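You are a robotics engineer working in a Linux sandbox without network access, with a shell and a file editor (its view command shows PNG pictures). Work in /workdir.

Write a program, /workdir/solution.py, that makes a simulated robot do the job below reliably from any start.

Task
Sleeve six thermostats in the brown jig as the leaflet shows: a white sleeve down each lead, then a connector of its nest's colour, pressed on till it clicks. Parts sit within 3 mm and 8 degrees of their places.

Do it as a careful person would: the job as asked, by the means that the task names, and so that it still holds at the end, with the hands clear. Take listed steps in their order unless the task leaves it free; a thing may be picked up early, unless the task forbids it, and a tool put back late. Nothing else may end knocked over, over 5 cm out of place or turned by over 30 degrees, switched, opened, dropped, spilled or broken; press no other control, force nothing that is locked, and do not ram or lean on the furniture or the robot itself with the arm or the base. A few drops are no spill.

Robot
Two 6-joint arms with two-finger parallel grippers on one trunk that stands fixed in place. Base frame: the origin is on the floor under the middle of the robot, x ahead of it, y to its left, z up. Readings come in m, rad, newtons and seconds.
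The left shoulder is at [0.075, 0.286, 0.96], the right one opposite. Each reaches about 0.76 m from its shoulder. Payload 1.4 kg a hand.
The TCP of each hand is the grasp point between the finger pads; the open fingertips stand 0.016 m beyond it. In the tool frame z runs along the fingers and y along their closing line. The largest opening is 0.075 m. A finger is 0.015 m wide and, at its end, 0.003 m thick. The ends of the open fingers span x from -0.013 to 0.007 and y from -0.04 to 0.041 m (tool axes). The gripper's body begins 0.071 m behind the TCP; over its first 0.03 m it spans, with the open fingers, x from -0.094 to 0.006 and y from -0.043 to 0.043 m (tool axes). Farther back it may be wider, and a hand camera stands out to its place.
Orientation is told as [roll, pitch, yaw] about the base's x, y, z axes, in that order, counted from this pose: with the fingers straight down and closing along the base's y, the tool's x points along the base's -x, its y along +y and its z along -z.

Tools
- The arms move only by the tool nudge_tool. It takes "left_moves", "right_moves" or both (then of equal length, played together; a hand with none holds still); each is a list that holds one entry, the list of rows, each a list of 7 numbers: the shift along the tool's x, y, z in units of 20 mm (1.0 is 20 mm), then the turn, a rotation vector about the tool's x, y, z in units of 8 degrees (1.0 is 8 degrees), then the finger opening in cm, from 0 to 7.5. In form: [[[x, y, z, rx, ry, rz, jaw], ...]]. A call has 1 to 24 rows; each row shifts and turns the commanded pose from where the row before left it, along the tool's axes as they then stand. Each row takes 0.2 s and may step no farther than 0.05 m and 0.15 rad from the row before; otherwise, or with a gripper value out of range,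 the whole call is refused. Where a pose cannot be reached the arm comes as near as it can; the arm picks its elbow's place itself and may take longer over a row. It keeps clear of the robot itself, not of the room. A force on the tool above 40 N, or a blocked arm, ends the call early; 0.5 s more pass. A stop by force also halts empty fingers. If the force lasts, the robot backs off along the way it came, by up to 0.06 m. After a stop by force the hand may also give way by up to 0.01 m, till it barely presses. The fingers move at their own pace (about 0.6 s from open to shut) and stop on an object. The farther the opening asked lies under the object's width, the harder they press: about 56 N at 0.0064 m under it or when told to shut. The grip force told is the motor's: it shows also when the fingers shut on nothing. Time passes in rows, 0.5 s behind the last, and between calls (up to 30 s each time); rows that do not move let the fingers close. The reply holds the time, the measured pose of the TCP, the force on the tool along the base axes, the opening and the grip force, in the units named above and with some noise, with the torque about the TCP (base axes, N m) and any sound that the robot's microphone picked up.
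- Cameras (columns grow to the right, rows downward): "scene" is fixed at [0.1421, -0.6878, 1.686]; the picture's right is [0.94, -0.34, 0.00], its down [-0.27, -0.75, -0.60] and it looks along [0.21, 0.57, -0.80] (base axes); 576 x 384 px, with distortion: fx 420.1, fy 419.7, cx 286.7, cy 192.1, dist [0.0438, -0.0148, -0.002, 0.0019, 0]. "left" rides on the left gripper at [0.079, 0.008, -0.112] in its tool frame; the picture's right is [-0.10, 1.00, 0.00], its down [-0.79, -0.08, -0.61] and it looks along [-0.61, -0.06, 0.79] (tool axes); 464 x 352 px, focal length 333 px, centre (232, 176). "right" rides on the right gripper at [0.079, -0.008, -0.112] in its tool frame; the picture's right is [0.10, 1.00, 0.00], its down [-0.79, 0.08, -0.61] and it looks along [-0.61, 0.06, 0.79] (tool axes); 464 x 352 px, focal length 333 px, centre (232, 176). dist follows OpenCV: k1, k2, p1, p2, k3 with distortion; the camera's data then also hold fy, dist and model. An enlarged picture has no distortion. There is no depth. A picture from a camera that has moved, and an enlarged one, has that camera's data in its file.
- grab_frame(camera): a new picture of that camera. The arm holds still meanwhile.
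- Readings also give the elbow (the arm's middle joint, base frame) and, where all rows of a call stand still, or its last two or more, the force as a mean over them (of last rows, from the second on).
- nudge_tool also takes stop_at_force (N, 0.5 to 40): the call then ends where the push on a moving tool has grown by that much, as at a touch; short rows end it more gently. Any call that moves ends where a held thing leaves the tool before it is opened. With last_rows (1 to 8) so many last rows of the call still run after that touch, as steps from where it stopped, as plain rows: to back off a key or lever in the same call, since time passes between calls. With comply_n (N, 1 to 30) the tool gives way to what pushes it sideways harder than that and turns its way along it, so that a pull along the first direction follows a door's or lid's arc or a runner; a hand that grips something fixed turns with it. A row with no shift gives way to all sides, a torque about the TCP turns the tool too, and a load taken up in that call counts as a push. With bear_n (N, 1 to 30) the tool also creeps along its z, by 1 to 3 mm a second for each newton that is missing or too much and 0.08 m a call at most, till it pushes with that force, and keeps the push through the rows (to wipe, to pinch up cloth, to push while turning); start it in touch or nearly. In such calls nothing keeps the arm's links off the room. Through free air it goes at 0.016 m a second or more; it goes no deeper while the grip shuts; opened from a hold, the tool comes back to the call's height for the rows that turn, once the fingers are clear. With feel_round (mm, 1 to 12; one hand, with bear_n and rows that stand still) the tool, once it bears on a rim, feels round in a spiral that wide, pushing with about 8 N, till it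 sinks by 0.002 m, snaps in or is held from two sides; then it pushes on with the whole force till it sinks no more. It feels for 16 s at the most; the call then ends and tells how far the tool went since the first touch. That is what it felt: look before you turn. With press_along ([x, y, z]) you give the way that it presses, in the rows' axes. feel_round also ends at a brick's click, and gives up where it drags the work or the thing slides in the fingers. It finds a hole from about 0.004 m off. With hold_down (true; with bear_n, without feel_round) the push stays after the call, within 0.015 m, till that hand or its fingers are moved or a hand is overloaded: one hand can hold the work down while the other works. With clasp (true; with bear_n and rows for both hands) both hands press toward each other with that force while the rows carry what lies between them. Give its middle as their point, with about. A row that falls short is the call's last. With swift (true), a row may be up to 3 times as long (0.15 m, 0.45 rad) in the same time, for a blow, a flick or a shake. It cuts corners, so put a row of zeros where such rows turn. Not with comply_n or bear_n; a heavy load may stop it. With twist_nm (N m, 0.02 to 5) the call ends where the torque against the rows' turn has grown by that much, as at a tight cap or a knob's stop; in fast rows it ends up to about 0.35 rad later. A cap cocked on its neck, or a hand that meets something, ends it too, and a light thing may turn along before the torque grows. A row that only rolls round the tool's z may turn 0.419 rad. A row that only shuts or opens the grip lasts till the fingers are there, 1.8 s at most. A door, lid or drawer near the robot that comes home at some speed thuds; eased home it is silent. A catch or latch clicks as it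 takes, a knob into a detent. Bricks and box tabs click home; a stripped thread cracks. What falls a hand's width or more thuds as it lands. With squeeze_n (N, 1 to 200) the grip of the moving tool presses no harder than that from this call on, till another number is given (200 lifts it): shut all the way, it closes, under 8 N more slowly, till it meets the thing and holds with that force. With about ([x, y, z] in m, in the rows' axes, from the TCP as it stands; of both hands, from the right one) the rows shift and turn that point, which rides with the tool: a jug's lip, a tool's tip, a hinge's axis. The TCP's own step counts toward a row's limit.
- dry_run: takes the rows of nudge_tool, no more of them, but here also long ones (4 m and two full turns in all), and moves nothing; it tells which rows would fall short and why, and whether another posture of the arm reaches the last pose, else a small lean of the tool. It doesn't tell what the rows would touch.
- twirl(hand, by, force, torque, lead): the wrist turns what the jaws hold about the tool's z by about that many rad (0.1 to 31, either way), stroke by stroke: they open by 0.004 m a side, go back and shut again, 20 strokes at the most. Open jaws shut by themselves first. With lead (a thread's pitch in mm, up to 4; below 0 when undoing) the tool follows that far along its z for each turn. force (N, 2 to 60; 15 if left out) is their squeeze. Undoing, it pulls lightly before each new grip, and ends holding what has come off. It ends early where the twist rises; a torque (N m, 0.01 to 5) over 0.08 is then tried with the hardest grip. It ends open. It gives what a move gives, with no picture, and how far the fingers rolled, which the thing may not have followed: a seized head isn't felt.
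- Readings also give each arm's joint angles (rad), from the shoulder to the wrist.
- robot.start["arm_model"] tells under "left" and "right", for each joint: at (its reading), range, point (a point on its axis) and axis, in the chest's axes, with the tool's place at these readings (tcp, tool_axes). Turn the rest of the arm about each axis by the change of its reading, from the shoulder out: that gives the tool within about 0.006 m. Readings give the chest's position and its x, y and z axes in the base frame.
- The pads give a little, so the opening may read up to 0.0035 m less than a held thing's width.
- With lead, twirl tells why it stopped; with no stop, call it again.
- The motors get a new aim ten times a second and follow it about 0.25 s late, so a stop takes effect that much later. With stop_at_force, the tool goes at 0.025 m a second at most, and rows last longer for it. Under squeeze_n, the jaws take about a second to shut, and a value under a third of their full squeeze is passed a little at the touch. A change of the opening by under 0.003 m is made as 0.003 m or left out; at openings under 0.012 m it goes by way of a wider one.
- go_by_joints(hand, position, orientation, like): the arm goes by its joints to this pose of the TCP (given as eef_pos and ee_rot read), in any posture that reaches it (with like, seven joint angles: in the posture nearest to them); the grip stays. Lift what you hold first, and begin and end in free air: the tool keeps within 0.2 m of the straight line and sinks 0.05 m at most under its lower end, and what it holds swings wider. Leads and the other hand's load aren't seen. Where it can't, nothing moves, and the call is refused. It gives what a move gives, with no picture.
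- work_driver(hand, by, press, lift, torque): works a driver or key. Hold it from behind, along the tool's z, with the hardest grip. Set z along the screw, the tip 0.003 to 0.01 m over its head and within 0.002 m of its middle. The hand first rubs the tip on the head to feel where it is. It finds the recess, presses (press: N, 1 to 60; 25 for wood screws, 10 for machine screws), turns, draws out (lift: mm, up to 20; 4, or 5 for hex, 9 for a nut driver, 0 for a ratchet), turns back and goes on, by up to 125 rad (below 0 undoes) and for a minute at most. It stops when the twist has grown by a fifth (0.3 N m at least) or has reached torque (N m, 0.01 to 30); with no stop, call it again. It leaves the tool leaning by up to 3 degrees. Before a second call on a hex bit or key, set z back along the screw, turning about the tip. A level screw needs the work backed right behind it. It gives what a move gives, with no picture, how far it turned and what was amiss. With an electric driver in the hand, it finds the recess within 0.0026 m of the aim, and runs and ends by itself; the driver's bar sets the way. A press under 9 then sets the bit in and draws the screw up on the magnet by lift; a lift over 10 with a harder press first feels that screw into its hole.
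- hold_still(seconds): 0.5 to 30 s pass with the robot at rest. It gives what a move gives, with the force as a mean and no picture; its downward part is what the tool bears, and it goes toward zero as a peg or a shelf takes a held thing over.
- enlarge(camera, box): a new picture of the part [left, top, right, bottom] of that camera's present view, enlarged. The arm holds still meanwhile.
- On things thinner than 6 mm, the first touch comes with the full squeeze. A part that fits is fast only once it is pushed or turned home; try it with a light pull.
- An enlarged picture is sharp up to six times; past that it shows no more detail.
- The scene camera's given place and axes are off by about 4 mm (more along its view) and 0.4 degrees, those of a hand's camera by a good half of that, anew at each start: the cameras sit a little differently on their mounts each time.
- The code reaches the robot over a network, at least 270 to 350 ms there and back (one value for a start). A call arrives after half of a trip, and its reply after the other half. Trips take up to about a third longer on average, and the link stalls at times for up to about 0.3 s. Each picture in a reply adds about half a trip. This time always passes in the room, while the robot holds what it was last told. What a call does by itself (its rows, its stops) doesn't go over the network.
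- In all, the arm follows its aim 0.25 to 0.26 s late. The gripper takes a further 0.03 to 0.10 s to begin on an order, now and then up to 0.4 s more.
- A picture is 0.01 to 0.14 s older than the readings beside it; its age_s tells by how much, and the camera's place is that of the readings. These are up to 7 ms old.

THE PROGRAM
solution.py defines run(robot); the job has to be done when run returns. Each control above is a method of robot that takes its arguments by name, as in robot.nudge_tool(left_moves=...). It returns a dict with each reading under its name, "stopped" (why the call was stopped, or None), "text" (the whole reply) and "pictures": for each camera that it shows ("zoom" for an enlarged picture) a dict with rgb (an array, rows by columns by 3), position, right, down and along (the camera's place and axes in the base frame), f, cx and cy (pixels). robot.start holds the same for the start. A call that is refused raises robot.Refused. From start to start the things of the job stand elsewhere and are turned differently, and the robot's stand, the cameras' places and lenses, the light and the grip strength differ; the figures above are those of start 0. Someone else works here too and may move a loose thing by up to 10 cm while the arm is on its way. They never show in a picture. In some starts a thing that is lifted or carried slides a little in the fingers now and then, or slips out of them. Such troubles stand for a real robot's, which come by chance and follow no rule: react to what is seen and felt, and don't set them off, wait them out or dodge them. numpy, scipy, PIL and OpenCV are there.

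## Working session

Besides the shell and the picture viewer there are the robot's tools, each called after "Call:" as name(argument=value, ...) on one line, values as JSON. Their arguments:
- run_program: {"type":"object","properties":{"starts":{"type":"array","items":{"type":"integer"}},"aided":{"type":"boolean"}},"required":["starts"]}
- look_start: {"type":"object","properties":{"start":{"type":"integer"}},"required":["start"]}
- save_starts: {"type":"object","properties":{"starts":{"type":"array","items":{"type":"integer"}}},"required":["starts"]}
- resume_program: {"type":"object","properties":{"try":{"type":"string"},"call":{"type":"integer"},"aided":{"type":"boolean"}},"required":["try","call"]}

Start 0 reads:
clock: 0.0
left_eef_pos: [0.2628, 0.0726, 0.9903]
left_ee_rot: [-0.007, 0.001, -0.004]
left_contact_force: [-0.3, 0.3, -0.1]
left_torque: [-0.03, -0.03, 0.03]
left_opening: 0.075
left_gripper_force: 0.0
left_joint angles: [0.742, 0.241, 0.0, 1.513, 1.384, 1.564, 0.737]
left_elbow: [0.1211, 0.244, 1.2159]
right_eef_pos: [0.2347, -0.4894, 0.9898]
right_ee_rot: [-0.009, 0.0, -0.004]
right_contact_force: [1.1, -0.7, -0.7]
right_torque: [0.0, 0.01, -0.01]
right_opening: 0.075
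right_gripper_force: 0.0
right_joint angles: [-0.71, 0.061, 0.0, 1.724, 1.351, 1.578, -0.705]
right_elbow: [0.087, -0.3232, 1.2239]
chest position: [0.0001, -0.0002, 0.9602]
chest axes: [[1.0, 0.0004, 0.0], [-0.0004, 1.0, 0.0], [0.0, 0.0, 1.0]]
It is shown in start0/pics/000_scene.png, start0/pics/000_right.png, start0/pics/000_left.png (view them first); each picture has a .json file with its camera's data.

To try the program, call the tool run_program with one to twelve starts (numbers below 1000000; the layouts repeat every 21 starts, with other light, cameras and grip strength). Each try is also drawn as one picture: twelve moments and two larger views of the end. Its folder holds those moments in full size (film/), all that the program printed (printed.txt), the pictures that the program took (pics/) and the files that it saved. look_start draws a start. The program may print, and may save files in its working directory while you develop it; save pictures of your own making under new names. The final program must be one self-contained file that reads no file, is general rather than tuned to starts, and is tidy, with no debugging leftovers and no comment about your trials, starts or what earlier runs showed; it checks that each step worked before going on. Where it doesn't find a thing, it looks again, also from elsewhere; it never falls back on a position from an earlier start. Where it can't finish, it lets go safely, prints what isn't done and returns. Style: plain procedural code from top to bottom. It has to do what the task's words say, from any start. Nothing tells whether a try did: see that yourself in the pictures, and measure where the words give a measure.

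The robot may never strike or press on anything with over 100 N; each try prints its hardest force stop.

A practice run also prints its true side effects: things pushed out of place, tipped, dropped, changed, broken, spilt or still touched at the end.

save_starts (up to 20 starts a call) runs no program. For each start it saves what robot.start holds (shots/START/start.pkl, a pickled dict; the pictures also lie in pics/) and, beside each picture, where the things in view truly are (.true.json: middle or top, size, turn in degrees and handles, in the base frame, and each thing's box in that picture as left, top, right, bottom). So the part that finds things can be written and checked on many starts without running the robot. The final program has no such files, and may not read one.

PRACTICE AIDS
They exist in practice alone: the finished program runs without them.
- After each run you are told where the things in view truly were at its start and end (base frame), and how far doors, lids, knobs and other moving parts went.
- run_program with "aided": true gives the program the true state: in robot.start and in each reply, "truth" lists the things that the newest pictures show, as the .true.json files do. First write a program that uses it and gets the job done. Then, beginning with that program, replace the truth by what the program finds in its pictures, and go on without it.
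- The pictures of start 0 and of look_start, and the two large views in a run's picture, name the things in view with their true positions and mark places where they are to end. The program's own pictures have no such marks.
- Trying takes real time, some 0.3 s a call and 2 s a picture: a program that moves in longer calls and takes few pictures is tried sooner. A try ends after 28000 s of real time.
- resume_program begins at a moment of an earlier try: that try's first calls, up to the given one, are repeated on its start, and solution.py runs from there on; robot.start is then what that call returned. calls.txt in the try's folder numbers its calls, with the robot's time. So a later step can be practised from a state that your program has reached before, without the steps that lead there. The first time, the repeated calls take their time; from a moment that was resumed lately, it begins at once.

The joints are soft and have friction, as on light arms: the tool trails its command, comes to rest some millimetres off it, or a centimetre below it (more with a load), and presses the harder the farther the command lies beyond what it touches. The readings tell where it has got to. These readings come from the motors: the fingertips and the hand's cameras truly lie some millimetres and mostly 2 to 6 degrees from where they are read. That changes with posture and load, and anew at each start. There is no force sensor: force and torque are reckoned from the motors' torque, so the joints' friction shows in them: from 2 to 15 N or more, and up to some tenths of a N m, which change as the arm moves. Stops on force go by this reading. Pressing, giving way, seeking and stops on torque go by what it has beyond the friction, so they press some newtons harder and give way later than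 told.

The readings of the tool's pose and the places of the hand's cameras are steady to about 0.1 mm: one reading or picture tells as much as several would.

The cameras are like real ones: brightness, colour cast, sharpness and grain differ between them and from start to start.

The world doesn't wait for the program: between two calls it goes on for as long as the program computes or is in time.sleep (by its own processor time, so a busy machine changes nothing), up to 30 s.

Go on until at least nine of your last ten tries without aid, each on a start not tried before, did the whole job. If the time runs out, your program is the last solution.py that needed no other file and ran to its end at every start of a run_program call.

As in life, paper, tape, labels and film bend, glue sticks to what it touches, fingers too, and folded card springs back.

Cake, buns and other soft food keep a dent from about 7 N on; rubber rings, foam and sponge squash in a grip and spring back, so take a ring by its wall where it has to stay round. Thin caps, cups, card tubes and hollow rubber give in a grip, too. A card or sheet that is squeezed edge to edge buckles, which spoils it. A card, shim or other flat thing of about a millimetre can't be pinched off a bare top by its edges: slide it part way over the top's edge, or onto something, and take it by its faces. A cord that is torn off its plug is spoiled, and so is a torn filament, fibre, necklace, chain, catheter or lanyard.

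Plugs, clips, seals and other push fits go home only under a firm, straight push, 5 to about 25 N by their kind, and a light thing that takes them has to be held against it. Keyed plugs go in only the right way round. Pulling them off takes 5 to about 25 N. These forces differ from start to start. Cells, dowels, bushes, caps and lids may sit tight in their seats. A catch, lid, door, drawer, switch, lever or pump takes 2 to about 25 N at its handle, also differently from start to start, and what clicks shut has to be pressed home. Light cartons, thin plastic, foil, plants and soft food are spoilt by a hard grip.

```bash
cd /workdir; ls -laR . | head -50; nproc; free -g; python3 -c "import sys, numpy, scipy, cv2; print(sys.version, numpy.__version__, scipy.__version__, cv2.__version__)"; for f in start0/pics/*.json; do echo $f; cat $f; echo; done
```

```text
.:
total 16
drwxr-xr-x  4 agent agent 4096 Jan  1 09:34 .
drwxr-xr-x 22 root  root  4096 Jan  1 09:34 ..
drwxr-xr-x  2 agent agent 4096 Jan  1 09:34 pics
drwxr-xr-x  3 agent agent 4096 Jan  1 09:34 start0

./pics:
total 8
drwxr-xr-x 2 agent agent 4096 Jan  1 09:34 .
drwxr-xr-x 4 agent agent 4096 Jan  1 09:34 ..

./start0:
total 12
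drwxr-xr-x 3 agent agent 4096 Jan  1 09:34 .
drwxr-xr-x 4 agent agent 4096 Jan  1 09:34 ..
drwxr-xr-x 2 agent agent 4096 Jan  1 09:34 pics

./start0/pics:
total 720
drwxr-xr-x 2 agent agent   4096 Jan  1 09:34 .
drwxr-xr-x 3 agent agent   4096 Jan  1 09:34 ..
-rw-r--r-- 1 agent agent    199 Jan  1  1970 000_left.json
-rw-r--r-- 1 agent agent 211159 Jan  1  1970 000_left.png
-rw-r--r-- 1 agent agent    199 Jan  1  1970 000_right.json
-rw-r--r-- 1 agent agent 174693 Jan  1  1970 000_right.png
-rw-r--r-- 1 agent agent    276 Jan  1  1970 000_scene.json
-rw-r--r-- 1 agent agent 325475 Jan  1  1970 000_scene.png
2
               total        used        free      shared  buff/cache   available
Mem:               3           0           3           0           0           3
Swap:              0           0           0
3.13.15 (main, Aug  5 2026, 12:25:43) [GCC 15.3.0] 2.3.5 1.16.1 4.12.0
start0/pics/000_left.json
{"position": [0.1841, 0.0818, 1.1021], "right": [0.1009, 0.9949, -0.0072], "down": [0.7883, -0.0755, 0.6106], "along": [0.607, -0.0673, -0.7919], "f": 332.9, "cx": 232.0, "cy": 176.0, "age_s": 0.104}
start0/pics/000_right.json
{"position": [0.1553, -0.4954, 1.1014], "right": [-0.0938, 0.9956, -0.0085], "down": [0.7876, 0.0794, 0.6111], "along": [0.609, 0.0506, -0.7915], "f": 332.9, "cx": 232.0, "cy": 176.0, "age_s": 0.091}
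start0/pics/000_scene.json
{"position": [0.1421, -0.6878, 1.686], "right": [0.9393, -0.3432, 0.0], "down": [-0.2736, -0.7487, -0.6038], "along": [0.2072, 0.5672, -0.7971], "f": 420.1, "cx": 286.7, "cy": 192.1, "fy": 419.7, "dist": [0.0438, -0.0148, -0.002, 0.0019, 0], "model": "radial", "age_s": 0.082}
```

View /workdir/start0/pics/000_scene.png

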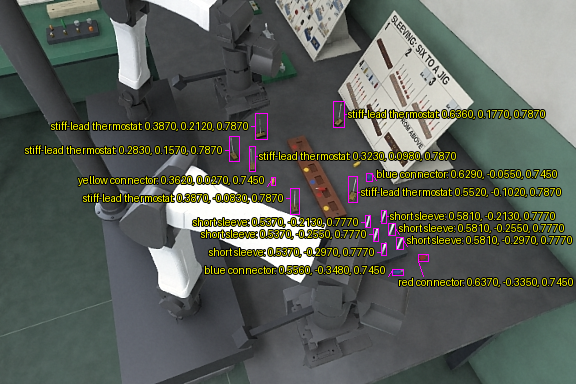

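View /workdir/start0/pics/000_left.png

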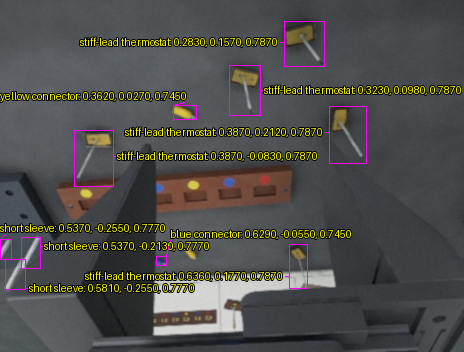

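View /workdir/start0/pics/000_right.png

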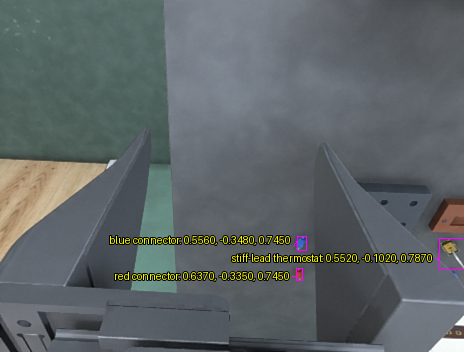

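Call:
save_starts(starts=[0,1,2,3,4,5,6,7,8,9,10,11,12,13,14,15,16,17,18,19])

```text
shots/0: start.pkl, pics/000_scene.true.json, pics/000_right.true.json, pics/000_left.true.json
shots/1: start.pkl, pics/000_scene.true.json, pics/000_right.true.json, pics/000_left.true.json
shots/2: start.pkl, pics/000_scene.true.json, pics/000_right.true.json, pics/000_left.true.json
shots/3: start.pkl, pics/000_scene.true.json, pics/000_right.true.json, pics/000_left.true.json
shots/4: start.pkl, pics/000_scene.true.json, pics/000_right.true.json, pics/000_left.true.json
shots/5: start.pkl, pics/000_scene.true.json, pics/000_right.true.json, pics/000_left.true.json
shots/6: start.pkl, pics/000_scene.true.json, pics/000_right.true.json, pics/000_left.true.json
shots/7: start.pkl, pics/000_scene.true.json, pics/000_right.true.json, pics/000_left.true.json
shots/8: start.pkl, pics/000_scene.true.json, pics/000_right.true.json, pics/000_left.true.json
shots/9: start.pkl, pics/000_scene.true.json, pics/000_right.true.json, pics/000_left.true.json
shots/10: start.pkl, pics/000_scene.true.json, pics/000_right.true.json, pics/000_left.true.json
shots/11: start.pkl, pics/000_scene.true.json, pics/000_right.true.json, pics/000_left.true.json
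shots/12: start.pkl, pics/000_scene.true.json, pics/000_right.true.json, pics/000_left.true.json
shots/13: start.pkl, pics/000_scene.true.json, pics/000_right.true.json, pics/000_left.true.json
shots/14: start.pkl, pics/000_scene.true.json, pics/000_right.true.json, pics/000_left.true.json
shots/15: start.pkl, pics/000_scene.true.json, pics/000_right.true.json, pics/000_left.true.json
shots/16: start.pkl, pics/000_scene.true.json, pics/000_right.true.json, pics/000_left.true.json
shots/17: start.pkl, pics/000_scene.true.json, pics/000_right.true.json, pics/000_left.true.json
shots/18: start.pkl, pics/000_scene.true.json, pics/000_right.true.json, pics/000_left.true.json
shots/19: start.pkl, pics/000_scene.true.json, pics/000_right.true.json, pics/000_left.true.json
```

Call:
look_start(start=1)

```text
clock: 0.0
left_eef_pos: [0.2687, 0.0471, 0.9905]
left_ee_rot: [-0.007, 0.002, -0.005]
left_contact_force: [-0.9, 0.3, -0.4]
left_torque: [0.02, 0.04, -0.03]
left_opening: 0.075
left_gripper_force: 0.1
left_joint angles: [0.784, 0.328, 0.0, 1.4, 1.41, 1.564, 0.778]
left_elbow: [0.1351, 0.226, 1.2099]
right_eef_pos: [0.235, -0.493, 0.9903]
right_ee_rot: [-0.009, 0.004, -0.004]
right_contact_force: [-0.3, -0.1, 0.3]
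right_torque: [-0.02, 0.03, -0.01]
right_opening: 0.075
right_gripper_force: 0.0
right_joint angles: [-0.717, 0.073, 0.0, 1.709, 1.356, 1.58, -0.714]
right_elbow: [0.0901, -0.326, 1.2229]
chest position: [0.0, 0.0, 0.9602]
chest axes: [[1.0, 0.0, 0.0], [0.0, 1.0, 0.0], [0.0, 0.0, 1.0]]
pictures: runs/002_start1/pics/000_scene.png, runs/002_start1/pics/000_right.png, runs/002_start1/pics/000_left.png
```

```bash
cd /workdir; ls -R shots/0 runs; cat shots/0/pics/000_scene.true.json; echo; python3 -c "
import pickle
s=pickle.load(open('shots/0/start.pkl','rb'))
for k,v in s.items():
    if k=='pictures':
        for c,p in v.items(): print(c,{a:(b.shape if hasattr(b,'shape') and a=='rgb' else b) for a,b in p.items()})
    else: print(k,':',v)
"
```

```text
runs:
002_start1

runs/002_start1:
pics

runs/002_start1/pics:
000_left.json
000_left.png
000_right.json
000_right.png
000_scene.json
000_scene.png

shots/0:
pics
start.pkl

shots/0/pics:
000_left.json
000_left.png
000_left.true.json
000_right.json
000_right.png
000_right.true.json
000_scene.json
000_scene.png
000_scene.true.json
{"time_s": 0.0, "things": [{"name": "stiff-lead thermostat", "centre": [0.552, -0.102, 0.787], "size": [0.03, 0.018, 0.094], "yaw": 48.0, "tilt": 0, "foot_top_z": [0.74, 0.834], "box": [348, 176, 357, 202]}, {"name": "short sleeve", "centre": [0.537, -0.213, 0.777], "size": [0.005, 0.004, 0.066], "yaw": -90.0, "tilt": 0, "foot_top_z": [0.744, 0.81], "box": [365, 215, 370, 227]}, {"name": "stiff-lead thermostat", "centre": [0.636, 0.177, 0.787], "size": [0.03, 0.018, 0.094], "yaw": -151.0, "tilt": 0, "foot_top_z": [0.74, 0.834], "box": [333, 101, 344, 127]}, {"name": "short sleeve", "centre": [0.537, -0.255, 0.777], "size": [0.005, 0.004, 0.066], "yaw": -90.0, "tilt": 0, "foot_top_z": [0.744, 0.81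], "box": [373, 228, 378, 241]}, {"name": "stiff-lead thermostat", "centre": [0.387, -0.083, 0.787], "size": [0.03, 0.018, 0.094], "yaw": -96.0, "tilt": 0, "foot_top_z": [0.74, 0.834], "box": [290, 188, 299, 214]}, {"name": "short sleeve", "centre": [0.537, -0.297, 0.777], "size": [0.005, 0.004, 0.066], "yaw": -90.0, "tilt": 0, "foot_top_z": [0.744, 0.81], "box": [381, 243, 386, 255]}, {"name": "stiff-lead thermostat", "centre": [0.323, 0.098, 0.787], "size": [0.03, 0.018, 0.094], "yaw": -108.0, "tilt": 0, "foot_top_z": [0.74, 0.834], "box": [249, 146, 255, 171]}, {"name": "short sleeve", "centre": [0.581, -0.213, 0.777], "size": [0.005, 0.004, 0.066], "yaw": -90.0, "tilt": 0, "foot_top_z": [0.744, 0.81], "box": [381, 210, 386, 223]}, {"name": "stiff-lead thermostat", "centre": [0.283, 0.157, 0.787], "size": [0.03, 0.018, 0.094], "yaw": 101.0, "tilt": 0, "foot_top_z": [0.74, 0.834], "box": [229, 136, 239, 161]}, {"name": "short sleeve", "centre": [0.581, -0.255, 0.777], "size": [0.005, 0.004, 0.066], "yaw": -90.0, "tilt": 0, "foot_top_z": [0.744, 0.81], "box": [388, 223, 395, 235]}, {"name": "stiff-lead thermostat", "centre": [0.387, 0.212, 0.787], "size": [0.03, 0.018, 0.094], "yaw": 1.0, "tilt": 0, "foot_top_z": [0.74, 0.834], "box": [255, 113, 267, 139]}, {"name": "short sleeve", "centre": [0.581, -0.297, 0.777], "size": [0.005, 0.004, 0.066], "yaw": -90.0, "tilt": 0, "foot_top_z": [0.744, 0.81], "box": [396, 237, 403, 249]}, {"name": "red connector", "centre": [0.637, -0.335, 0.745], "size": [0.009, 0.009, 0.026], "yaw": 13.0, "tilt": 90, "foot_top_z": [0.74, 0.749], "box": [418, 254, 428, 261]}, {"name": "blue connector", "centre": [0.629, -0.055, 0.745], "size": [0.009, 0.009, 0.026], "yaw": 39.0, "tilt": 90, "foot_top_z": [0.74, 0.749], "box": [366, 173, 372, 181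]}, {"name": "yellow connector", "centre": [0.362, 0.027, 0.745], "size": [0.009, 0.009, 0.026], "yaw": 59.0, "tilt": 90, "foot_top_z": [0.74, 0.749], "box": [271, 177, 275, 185]}, {"name": "blue connector", "centre": [0.556, -0.348, 0.745], "size": [0.009, 0.009, 0.026], "yaw": -8.0, "tilt": 90, "foot_top_z": [0.74, 0.749], "box": [392, 269, 403, 275]}]}
stopped : None
text : clock: 0.0
left_eef_pos: [0.2628, 0.0726, 0.9903]
left_ee_rot: [-0.007, 0.001, -0.004]
left_contact_force: [-0.3, 0.3, -0.1]
left_torque: [-0.03, -0.03, 0.03]
left_opening: 0.075
left_gripper_force: 0.0
left_joint angles: [0.742, 0.241, 0.0, 1.513, 1.384, 1.564, 0.737]
left_elbow: [0.1211, 0.244, 1.2159]
right_eef_pos: [0.2347, -0.4894, 0.9898]
right_ee_rot: [-0.009, 0.0, -0.004]
right_contact_force: [1.1, -0.7, -0.7]
right_torque: [0.0, 0.01, -0.01]
right_opening: 0.075
right_gripper_force: 0.0
right_joint angles: [-0.71, 0.061, 0.0, 1.724, 1.351, 1.578, -0.705]
right_elbow: [0.087, -0.3232, 1.2239]
chest position: [0.0001, -0.0002, 0.9602]
chest axes: [[1.0, 0.0004, 0.0], [-0.0004, 1.0, 0.0], [0.0, 0.0, 1.0]]
clock : 0.0
left_eef_pos : [0.2628, 0.0726, 0.9903]
left_ee_rot : [-0.007, 0.001, -0.004]
left_contact_force : [-0.3, 0.3, -0.1]
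left_torque : [-0.03, -0.03, 0.03]
left_opening : 0.075
left_gripper_force : 0.0
left_joint angles : [0.742, 0.241, 0.0, 1.513, 1.384, 1.564, 0.737]
left_elbow : [0.1211, 0.244, 1.2159]
right_eef_pos : [0.2347, -0.4894, 0.9898]
right_ee_rot : [-0.009, 0.0, -0.004]
right_contact_force : [1.1, -0.7, -0.7]
right_torque : [0.0, 0.01, -0.01]
right_opening : 0.075
right_gripper_force : 0.0
right_joint angles : [-0.71, 0.061, 0.0, 1.724, 1.351, 1.578, -0.705]
right_elbow : [0.087, -0.3232, 1.2239]
chest position : [0.0001, -0.0002, 0.9602]
chest axes : [[1.0, 0.0004, 0.0], [-0.0004, 1.0, 0.0], [0.0, 0.0, 1.0]]
scene {'position': array([ 0.1421, -0.6878,  1.686 ]), 'right': array([ 0.9393, -0.3432,  0.    ]), 'down': array([-0.2736, -0.7487, -0.6038]), 'along': array([ 0.2072,  0.5672, -0.7971]), 'f': 420.1, 'cx': 286.7, 'cy': 192.1, 'fy': 419.7, 'dist': array([ 0.0438, -0.0148, -0.002 ,  0.0019,  0.    ]), 'model': 'radial', 'age_s': 0.082, 'rgb': (384, 576, 3)}
right {'position': array([ 0.1553, -0.4954,  1.1014]), 'right': array([-0.0938,  0.9956, -0.0085]), 'down': array([0.7876, 0.0794, 0.6111]), 'along': array([ 0.609 ,  0.0506, -0.7915]), 'f': 332.9, 'cx': 232.0, 'cy': 176.0, 'age_s': 0.091, 'rgb': (352, 464, 3)}
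left {'position': array([0.1841, 0.0818, 1.1021]), 'right': array([ 0.1009,  0.9949, -0.0072]), 'down': array([ 0.7883, -0.0755,  0.6106]), 'along': array([ 0.607 , -0.0673, -0.7919]), 'f': 332.9, 'cx': 232.0, 'cy': 176.0, 'age_s': 0.104, 'rgb': (352, 464, 3)}
arm_model : {'left': {'at': [0.74124, 0.24155, 0.0, 1.51285, 1.3837, 1.56399, 0.73688], 'range': [[-2.58309, 3.01942], [-1.53589, 2.05949], [0.0, 0.0], [0.03491, 3.05433], [-1.53589, 1.53589], [0.03491, 3.10669], [-2.05949, 2.05949]], 'point': [[0.06, 0.3, -0.0409], [0.0747, 0.2865, 0.0], [0.0747, 0.2865, 0.0], [0.1213, 0.2438, 0.2563], [0.3071, 0.0738, 0.2706], [0.3364, 0.047, 0.1967], [0.3072, 0.0734, 0.1613]], 'axis': [[0.0, 0.0, -1.0], [0.6752, 0.7376, 0.0], [0.0, 0.0, 0.0], [0.6752, 0.7376, 0.0], [0.6752, 0.7376, 0.0], [0.7376, -0.6752, 0.0035], [0.002, 0.0074, 1.0]], 'slides': [False, False, False, False, False, False, False], 'tcp': [0.263, 0.0726, 0.0304], 'tool_axes': [[-1.0, 0.0043, 0.002], [0.0043, 1.0, -0.0074], [-0.002, -0.0074, -1.0]]}, 'right': {'at': [-0.71017, 0.06056, 0.0, 1.72421, 1.35071, 1.5776, -0.70599], 'range': [[-2.58309, 3.01942], [-1.53589, 2.05949], [0.0, 0.0], [0.03491, 3.05433], [-1.53589, 1.53589], [0.03491, 3.10669], [-2.05949, 2.05949]], 'point': [[0.06, -0.3, -0.0409], [0.0752, -0.313, 0.0], [0.0752, -0.313, 0.0], [0.0873, -0.3234, 0.2635], [0.2785, -0.4878, 0.2701], [0.3088, -0.5139, 0.1964], [0.2788, -0.4884, 0.1608]], 'axis': [[0.0, 0.0, 1.0], [0.6519, 0.7583, 0.0], [0.0, 0.0, 0.0], [0.6519, 0.7583, 0.0], [0.6519, 0.7583, 0.0], [-0.7583, 0.6519, -0.0061], [0.0002, -0.0091, -1.0]], 'slides': [False, False, False, False, False, False, False], 'tcp': [0.2348, -0.4895, 0.0298], 'tool_axes': [[-1.0, 0.0042, -0.0002], [0.0042, 1.0, -0.0091], [0.0002, -0.0091, -1.0]]}}
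```

View /workdir/shots/0/pics/000_scene.png

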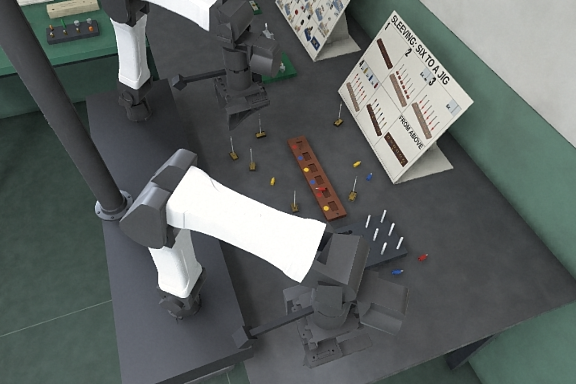

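```bash
cd /workdir; python3 -c "
from PIL import Image
for k in range(2):
    W=Image.new('RGB',(576*3,384*3))
    for i in range(9):
        W.paste(Image.open(f'shots/{k*9+i+1}/pics/000_scene.png'),(576*(i%3),384*(i//3)))
    W.save(f'pics/m{k}.png')
"
python3 -c "
import json
for s in range(20):
    th={}
    for c in ['scene','left','right']:
        for t in json.load(open(f'shots/{s}/pics/000_{c}.true.json'))['things']:
            th[(t['name'],tuple(t['centre']))]=t
    print('start',s)
    for n in sorted(set(k[0] for k in th)):
        print('  ',n,[ (k[1][0],k[1][1],k[1][2],th[k]['yaw']) for k in sorted(th) if k[0]==n], [th[k]['size'] for k in th if k[0]==n][0])
" | head -150
```

```text
start 0
   blue connector [(0.556, -0.348, 0.745, -8.0), (0.629, -0.055, 0.745, 39.0)] [0.009, 0.009, 0.026]
   red connector [(0.637, -0.335, 0.745, 13.0)] [0.009, 0.009, 0.026]
   short sleeve [(0.537, -0.297, 0.777, -90.0), (0.537, -0.255, 0.777, -90.0), (0.537, -0.213, 0.777, -90.0), (0.581, -0.297, 0.777, -90.0), (0.581, -0.255, 0.777, -90.0), (0.581, -0.213, 0.777, -90.0)] [0.005, 0.004, 0.066]
   stiff-lead thermostat [(0.283, 0.157, 0.787, 101.0), (0.323, 0.098, 0.787, -108.0), (0.387, -0.083, 0.787, -96.0), (0.387, 0.212, 0.787, 1.0), (0.552, -0.102, 0.787, 48.0), (0.636, 0.177, 0.787, -151.0)] [0.03, 0.018, 0.094]
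   yellow connector [(0.362, 0.027, 0.745, 59.0)] [0.009, 0.009, 0.026]
start 1
   blue connector [(0.457, -0.235, 0.744, 95.0), (0.564, -0.083, 0.745, 14.0)] [0.009, 0.009, 0.026]
   red connector [(0.42, -0.44, 0.745, 118.0)] [0.009, 0.009, 0.026]
   short sleeve [(0.537, -0.347, 0.777, -90.0), (0.537, -0.305, 0.777, -90.0), (0.537, -0.263, 0.777, -90.0), (0.581, -0.347, 0.777, -90.0), (0.581, -0.305, 0.777, -90.0), (0.581, -0.263, 0.777, -90.0)] [0.005, 0.004, 0.066]
   stiff-lead thermostat [(0.539, -0.15, 0.787, 79.0), (0.556, 0.108, 0.787, 105.0), (0.583, 0.187, 0.787, -8.0), (0.589, -0.04, 0.787, 15.0), (0.628, 0.13, 0.787, -2.0), (0.777, 0.181, 0.787, 100.0)] [0.03, 0.018, 0.094]
   yellow connector [(0.488, -0.114, 0.755, 142.0)] [0.009, 0.009, 0.026]
start 2
   blue connector [(0.457, -0.028, 0.759, 146.0), (0.628, -0.265, 0.745, 72.0)] [0.009, 0.009, 0.026]
   ceramic spacer [(0.455, 0.466, 0.767, -90.0)] [0.022, 0.022, 0.006]
   red connector [(0.401, -0.012, 0.745, 156.0), (0.519, -0.395, 0.745, -171.0)] [0.009, 0.009, 0.026]
   short sleeve [(0.537, -0.213, 0.777, -90.0), (0.581, -0.255, 0.777, -90.0), (0.581, -0.213, 0.777, -90.0)] [0.005, 0.004, 0.066]
   stiff-lead thermostat [(0.357, 0.28, 0.787, 65.0), (0.4, 0.379, 0.787, 1.0), (0.469, 0.213, 0.787, -51.0), (0.554, 0.103, 0.787, 153.0), (0.558, -0.068, 0.787, 0.0), (0.588, 0.231, 0.787, -131.0)] [0.03, 0.018, 0.094]
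   yellow connector [(0.377, -0.025, 0.745, -61.0), (0.425, 0.018, 0.745, 133.0)] [0.009, 0.009, 0.026]
start 3
   blue connector [(0.586, 0.06, 0.745, -37.0), (0.635, -0.135, 0.745, 176.0)] [0.009, 0.009, 0.026]
   red connector [(0.362, 0.094, 0.745, 142.0), (0.383, -0.247, 0.745, -37.0)] [0.009, 0.009, 0.026]
   short sleeve [(0.537, -0.113, 0.777, -90.0), (0.581, -0.197, 0.777, -90.0), (0.581, -0.155, 0.777, -90.0), (0.581, -0.113, 0.777, -90.0)] [0.005, 0.004, 0.066]
   stiff-lead thermostat [(0.375, 0.14, 0.787, -159.0), (0.405, 0.194, 0.787, -95.0), (0.413, 0.02, 0.787, -118.0), (0.448, 0.414, 0.787, 118.0), (0.55, 0.295, 0.787, 150.0), (0.561, 0.237, 0.787, 31.0)] [0.03, 0.018, 0.094]
   yellow connector [(0.469, 0.149, 0.758, 122.0), (0.632, 0.036, 0.745, 108.0)] [0.009, 0.009, 0.026]
start 4
   blue connector [(0.4, -0.286, 0.745, 24.0)] [0.009, 0.009, 0.026]
   red connector [(0.438, 0.087, 0.745, -16.0), (0.512, -0.387, 0.745, -101.0)] [0.009, 0.009, 0.026]
   short sleeve [(0.537, -0.297, 0.777, -90.0), (0.537, -0.255, 0.777, -90.0), (0.537, -0.213, 0.777, -90.0), (0.581, -0.297, 0.777, -90.0), (0.581, -0.255, 0.777, -90.0), (0.581, -0.213, 0.777, -90.0)] [0.005, 0.004, 0.066]
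   stiff-lead thermostat [(0.392, 0.077, 0.787, 114.0), (0.418, -0.081, 0.787, 47.0), (0.518, 0.285, 0.787, 154.0), (0.522, 0.188, 0.787, 20.0), (0.536, 0.358, 0.787, 132.0), (0.65, 0.205, 0.787, -178.0)] [0.03, 0.018, 0.094]
   yellow connector [(0.534, -0.352, 0.745, -65.0)] [0.009, 0.009, 0.026]
start 5
   blue connector [(0.369, -0.328, 0.745, 162.0), (0.503, -0.274, 0.745, 178.0)] [0.009, 0.009, 0.026]
   red connector [(0.486, -0.074, 0.753, -153.0)] [0.009, 0.009, 0.026]
   short sleeve [(0.537, -0.397, 0.777, -90.0), (0.537, -0.355, 0.777, -90.0), (0.537, -0.313, 0.777, -90.0), (0.581, -0.397, 0.777, -90.0), (0.581, -0.355, 0.777, -90.0), (0.581, -0.313, 0.777, -90.0)] [0.005, 0.004, 0.066]
   stiff-lead thermostat [(0.402, 0.019, 0.787, -120.0), (0.432, -0.044, 0.787, -168.0), (0.478, 0.196, 0.787, 160.0), (0.585, 0.182, 0.787, 124.0), (0.632, 0.037, 0.787, 178.0), (0.692, 0.234, 0.787, -1.0)] [0.03, 0.018, 0.094]
   yellow connector [(0.508, -0.117, 0.759, 48.0)] [0.009, 0.009, 0.026]
start 6
   blue connector [(0.079, -0.554, 0.745, -60.0), (0.283, -0.599, 0.744, 59.0)] [0.009, 0.009, 0.026]
   red connector [(0.206, -0.394, 0.745, -166.0)] [0.009, 0.009, 0.026]
   short sleeve [(0.17, -0.66, 0.777, -135.0), (0.199, -0.631, 0.777, -135.0), (0.201, -0.692, 0.777, -135.0), (0.229, -0.601, 0.777, -135.0), (0.231, -0.662, 0.777, -135.0), (0.26, -0.632, 0.777, -135.0)] [0.005, 0.004, 0.066]
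   stiff-lead thermostat [(0.277, -0.161, 0.787, 94.0), (0.356, -0.482, 0.787, 49.0), (0.461, -0.006, 0.787, -2.0), (0.48, -0.465, 0.787, -39.0), (0.659, -0.355, 0.787, 50.0), (0.722, -0.36, 0.787, -72.0)] [0.03, 0.018, 0.094]
   yellow connector [(0.224, -0.743, 0.745, -46.0)] [0.009, 0.009, 0.026]
start 7
   blue connector [(0.19, -0.577, 0.745, -44.0), (0.219, -0.298, 0.745, 141.0)] [0.009, 0.009, 0.026]
   red connector [(0.434, -0.234, 0.759, -176.0)] [0.009, 0.009, 0.026]
   short sleeve [(0.205, -0.554, 0.777, -135.0), (0.235, -0.525, 0.777, -135.0), (0.236, -0.585, 0.777, -135.0), (0.264, -0.495, 0.777, -135.0), (0.266, -0.556, 0.777, -135.0), (0.296, -0.526, 0.777, -135.0)] [0.005, 0.004, 0.066]
   stiff-lead thermostat [(0.29, -0.164, 0.787, 11.0), (0.456, -0.055, 0.787, 6.0), (0.516, 0.013, 0.787, 106.0), (0.537, -0.147, 0.787, 94.0), (0.583, -0.271, 0.787, 112.0), (0.64, -0.006, 0.787, 114.0)] [0.03, 0.018, 0.094]
   yellow connector [(0.389, -0.37, 0.745, -105.0)] [0.009, 0.009, 0.026]
start 8
   blue connector [(0.329, -0.283, 0.745, 110.0)] [0.009, 0.009, 0.026]
   red connector [(0.517, -0.141, 0.759, -54.0), (0.529, -0.23, 0.745, -144.0)] [0.009, 0.009, 0.026]
   short sleeve [(0.311, -0.448, 0.777, -135.0), (0.341, -0.419, 0.777, -135.0), (0.342, -0.479, 0.777, -135.0), (0.37, -0.389, 0.777, -135.0), (0.372, -0.45, 0.777, -135.0), (0.402, -0.42, 0.777, -135.0)] [0.005, 0.004, 0.066]
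   stiff-lead thermostat [(0.398, -0.087, 0.787, -73.0), (0.488, 0.05, 0.787, 66.0), (0.495, -0.293, 0.787, 16.0), (0.664, -0.099, 0.787, 120.0), (0.711, -0.039, 0.787, -40.0), (0.732, 0.037, 0.787, -150.0)] [0.03, 0.018, 0.094]
   yellow connector [(0.415, -0.353, 0.745, -143.0)] [0.009, 0.009, 0.026]
start 9
   blue connector [(0.488, -0.314, 0.745, 81.0), (0.561, -0.289, 0.745, -74.0)] [0.009, 0.009, 0.026]
   red connector [(0.521, -0.115, 0.745, 24.0)] [0.009, 0.009, 0.026]
   short sleeve [(0.537, -0.247, 0.777, -90.0), (0.537, -0.205, 0.777, -90.0), (0.537, -0.163, 0.777, -90.0), (0.581, -0.247, 0.777, -90.0), (0.581, -0.205, 0.777, -90.0), (0.581, -0.163, 0.777, -90.0)] [0.005, 0.004, 0.066]
   stiff-lead thermostat [(0.297, 0.27, 0.787, 110.0), (0.357, 0.251, 0.787, -29.0), (0.449, 0.357, 0.787, -147.0), (0.551, 0.224, 0.787, 9.0), (0.615, 0.074, 0.787, 51.0), (0.636, 0.307, 0.787, -2.0)] [0.03, 0.018, 0.094]
   yellow connector [(0.554, -0.128, 0.745, 167.0)] [0.009, 0.009, 0.026]
start 10
   adjusting spindle [(0.551, 0.516, 0.768, -90.0)] [0.018, 0.018, 0.047]
   blue connector [(0.369, 0.15, 0.745, 59.0), (0.395, -0.197, 0.745, -126.0)] [0.009, 0.009, 0.026]
   ceramic spacer [(0.455, 0.516, 0.767, -90.0), (0.455, 0.56, 0.767, -90.0)] [0.022, 0.022, 0.006]
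   red connector [(0.413, -0.034, 0.745, -118.0), (0.595, -0.06, 0.745, -151.0)] [0.009, 0.009, 0.026]
   red stop ring [(0.503, 0.516, 0.766, -90.0)] [0.024, 0.024, 0.004]
   stiff-lead thermostat [(0.375, 0.089, 0.787, 25.0), (0.498, 0.419, 0.787, 83.0), (0.54, 0.349, 0.787, 155.0), (0.547, 0.161, 0.787, 85.0), (0.6, 0.101, 0.787, 14.0), (0.638, 0.157, 0.787, 66.0)] [0.03, 0.018, 0.094]
   yellow connector [(0.432, -0.076, 0.745, -24.0), (0.519, -0.048, 0.745, 73.0)] [0.009, 0.009, 0.026]
start 11
   blue connector [(0.359, -0.226, 0.745, 129.0), (0.382, -0.515, 0.745, -89.0)] [0.009, 0.009, 0.026]
   red connector [(0.356, -0.574, 0.745, 93.0)] [0.009, 0.009, 0.026]
   short sleeve [(0.17, -0.59, 0.777, -135.0), (0.199, -0.56, 0.777, -135.0), (0.201, -0.621, 0.777, -135.0), (0.229, -0.53, 0.777, -135.0), (0.231, -0.591, 0.777, -135.0), (0.26, -0.561, 0.777, -135.0)] [0.005, 0.004, 0.066]
   stiff-lead thermostat [(0.307, -0.177, 0.787, 161.0), (0.368, -0.085, 0.787, -158.0), (0.397, -0.465, 0.787, 124.0), (0.41, -0.147, 0.787, -100.0), (0.417, -0.057, 0.787, 78.0), (0.497, -0.154, 0.787, -165.0)] [0.03, 0.018, 0.094]
   yellow connector [(0.226, -0.351, 0.745, 57.0)] [0.009, 0.009, 0.026]
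start 12
   blue connector [(0.468, -0.074, 0.758, -25.0), (0.582, -0.051, 0.745, 49.0)] [0.009, 0.009, 0.026]
   red connector [(0.46, 0.04, 0.759, 154.0), (0.58, -0.13, 0.745, -127.0)] [0.009, 0.009, 0.026]
   short sleeve [(0.537, -0.205, 0.777, -90.0), (0.537, -0.163, 0.777, -90.0), (0.581, -0.247, 0.777, -90.0), (0.581, -0.205, 0.777, -90.0), (0.581, -0.163, 0.777, -90.0)] [0.005, 0.004, 0.066]
   stiff-lead thermostat [(0.307, 0.108, 0.787, -115.0), (0.408, 0.174, 0.787, 16.0), (0.532, 0.327, 0.787, 8.0), (0.571, 0.04, 0.787, 90.0), (0.637, 0.113, 0.787, 116.0), (0.654, 0.402, 0.787, -85.0)] [0.03, 0.018, 0.094]
   yellow connector [(0.582, -0.304, 0.745, -152.0)] [0.009, 0.009, 0.026]
start 13
   blue connector [(0.43, -0.203, 0.745, 127.0), (0.678, -0.42, 0.745, -29.0)] [0.009, 0.009, 0.026]
   red connector [(0.401, -0.287, 0.745, -5.0)] [0.009, 0.009, 0.026]
   short sleeve [(0.537, -0.397, 0.777, -90.0), (0.537, -0.355, 0.777, -90.0), (0.537, -0.313, 0.777, -90.0), (0.581, -0.397, 0.777, -90.0), (0.581, -0.355, 0.777, -90.0), (0.581, -0.313, 0.777, -90.0)] [0.005, 0.004, 0.066]
   stiff-lead thermostat [(0.251, 0.038, 0.787, -111.0), (0.33, 0.107, 0.787, 26.0), (0.404, 0.062, 0.787, -47.0), (0.496, 0.145, 0.787, 107.0), (0.57, -0.042, 0.787, -59.0), (0.701, 0.176, 0.787, 52.0)] [0.03, 0.018, 0.094]
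   yellow connector [(0.526, -0.243, 0.745, 77.0)] [0.009, 0.009, 0.026]
start 14
   blue connector [(0.535, -0.029, 0.745, 57.0), (0.642, -0.111, 0.745, -59.0)] [0.009, 0.009, 0.026]
   red connector [(0.441, -0.235, 0.745, 178.0)] [0.009, 0.009, 0.026]
   short sleeve [(0.537, -0.347, 0.777, -90.0), (0.537, -0.305, 0.777, -90.0), (0.537, -0.263, 0.777, -90.0), (0.581, -0.347, 0.777, -90.0), (0.581, -0.305, 0.777, -90.0), (0.581, -0.263, 0.777, -90.0)] [0.005, 0.004, 0.066]
   stiff-lead thermostat [(0.35, 0.064, 0.787, -9.0), (0.395, 0.249, 0.787, 60.0), (0.543, 0.173, 0.787, 176.0), (0.578, -0.1, 0.787, -34.0), (0.615, -0.008, 0.787, 172.0), (0.633, 0.115, 0.787, 166.0)] [0.03, 0.018, 0.094]
   yellow connector [(0.624, -0.134, 0.745, -3.0)] [0.009, 0.009, 0.026]
start 15
   blue connector [(0.119, -0.644, 0.745, 180.0), (0.307, -0.574, 0.745, 119.0)] [0.009, 0.009, 0.026]
   red connector [(0.438, -0.474, 0.745, 130.0)] [0.009, 0.009, 0.026]
   short sleeve [(0.17, -0.59, 0.777, -135.0), (0.199, -0.56, 0.777, -135.0), (0.201, -0.621, 0.777, -135.0), (0.229, -0.53, 0.777, -135.0), (0.231, -0.591, 0.777, -135.0), (0.26, -0.561, 0.777, -135.0)] [0.005, 0.004, 0.066]
   stiff-lead thermostat [(0.389, 0.007, 0.787, -4.0), (0.449, -0.424, 0.787, -83.0), (0.512, -0.122, 0.787, 23.0), (0.562, -0.296, 0.787, -49.0), (0.618, -0.205, 0.787, -113.0), (0.648, -0.131, 0.787, -88.0)] [0.03, 0.018, 0.094]
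   yellow connector [(0.352, -0.326, 0.756, -83.0)] [0.009, 0.009, 0.026]
start 16
   blue connector [(0.355, -0.155, 0.745, 125.0), (0.44, -0.07, 0.745, 56.0)] [0.009, 0.009, 0.026]
   red connector [(0.523, -0.185, 0.744, -83.0), (0.62, -0.106, 0.745, -132.0)] [0.009, 0.009, 0.026]
   short sleeve [(0.537, -0.397, 0.777, -90.0), (0.537, -0.355, 0.777, -90.0), (0.537, -0.313, 0.777, -90.0), (0.581, -0.397, 0.777, -90.0), (0.581, -0.355, 0.777, -90.0), (0.581, -0.313, 0.777, -90.0)] [0.005, 0.004, 0.066]
   stiff-lead thermostat [(0.361, 0.015, 0.787, -40.0), (0.456, 0.201, 0.787, 62.0), (0.541, 0.169, 0.787, -140.0), (0.544, 0.115, 0.787, 40.0), (0.57, 0.049, 0.787, -11.0)] [0.03, 0.018, 0.094]
   yellow connector [(0.394, -0.409, 0.745, 59.0)] [0.009, 0.009, 0.026]
start 17
   blue connector [(0.215, -0.579, 0.745, -77.0), (0.353, -0.265, 0.745, -41.0)] [0.009, 0.009, 0.026]
   red connector [(0.316, -0.278, 0.745, 17.0)] [0.009, 0.009, 0.026]
   short sleeve [(0.24, -0.519, 0.777, -135.0), (0.27, -0.489, 0.777, -135.0), (0.271, -0.55, 0.777, -135.0), (0.3, -0.46, 0.777, -135.0), (0.301, -0.52, 0.777, -135.0), (0.331, -0.491, 0.777, -135.0)] [0.005, 0.004, 0.066]
   stiff-lead thermostat [(0.354, -0.1, 0.787, 120.0), (0.452, -0.355, 0.787, -80.0), (0.486, -0.026, 0.787, -86.0), (0.549, -0.056, 0.787, 155.0), (0.603, -0.139, 0.787, 138.0), (0.725, -0.207, 0.787, -111.0)] [0.03, 0.018, 0.094]
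   yellow connector [(0.524, -0.34, 0.745, -2.0)] [0.009, 0.009, 0.026]
start 18
   blue connector [(0.377, -0.214, 0.745, -135.0), (0.607, 0.055, 0.745, 47.0)] [0.009, 0.009, 0.026]
   red connector [(0.36, -0.156, 0.745, 148.0)] [0.009, 0.009, 0.026]
   short sleeve [(0.537, -0.247, 0.777, -90.0), (0.537, -0.205, 0.777, -90.0), (0.537, -0.163, 0.777, -90.0), (0.581, -0.247, 0.777, -90.0), (0.581, -0.205, 0.777, -90.0), (0.581, -0.163, 0.777, -90.0)] [0.005, 0.004, 0.066]
   stiff-lead thermostat [(0.279, 0.168, 0.787, -65.0), (0.394, 0.068, 0.787, 154.0), (0.529, 0.35, 0.787, 134.0), (0.534, 0.282, 0.787, 21.0), (0.574, 0.168, 0.787, -68.0), (0.693, 0.373, 0.787, -117.0)] [0.03, 0.018, 0.094]
   yellow connector [(0.439, -0.277, 0.745, 176.0)] [0.009, 0.009, 0.026]
start 19
   blue connector [(0.483, -0.073, 0.753, 1.0), (0.572, 0.054, 0.745, 117.0)] [0.009, 0.009, 0.026]
   red connector [(0.547, -0.167, 0.745, 144.0)] [0.009, 0.009, 0.026]
   short sleeve [(0.537, -0.297, 0.777, -90.0), (0.537, -0.255, 0.777, -90.0), (0.537, -0.213, 0.777, -90.0), (0.581, -0.297, 0.777, -90.0), (0.581, -0.255, 0.777, -90.0), (0.581, -0.213, 0.777, -90.0)] [0.005, 0.004, 0.066]
   stiff-lead thermostat [(0.358, -0.046, 0.787, -176.0), (0.367, 0.225, 0.787, -89.0), (0.372, 0.031, 0.787, -82.0), (0.417, 0.073, 0.787, -93.0), (0.434, 0.179, 0.787, -177.0), (0.662, 0.288, 0.787, 33.0)] [0.03, 0.018, 0.094]
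   yellow connector [(0.558, -0.389, 0.745, 140.0)] [0.009, 0.009, 0.026]
```

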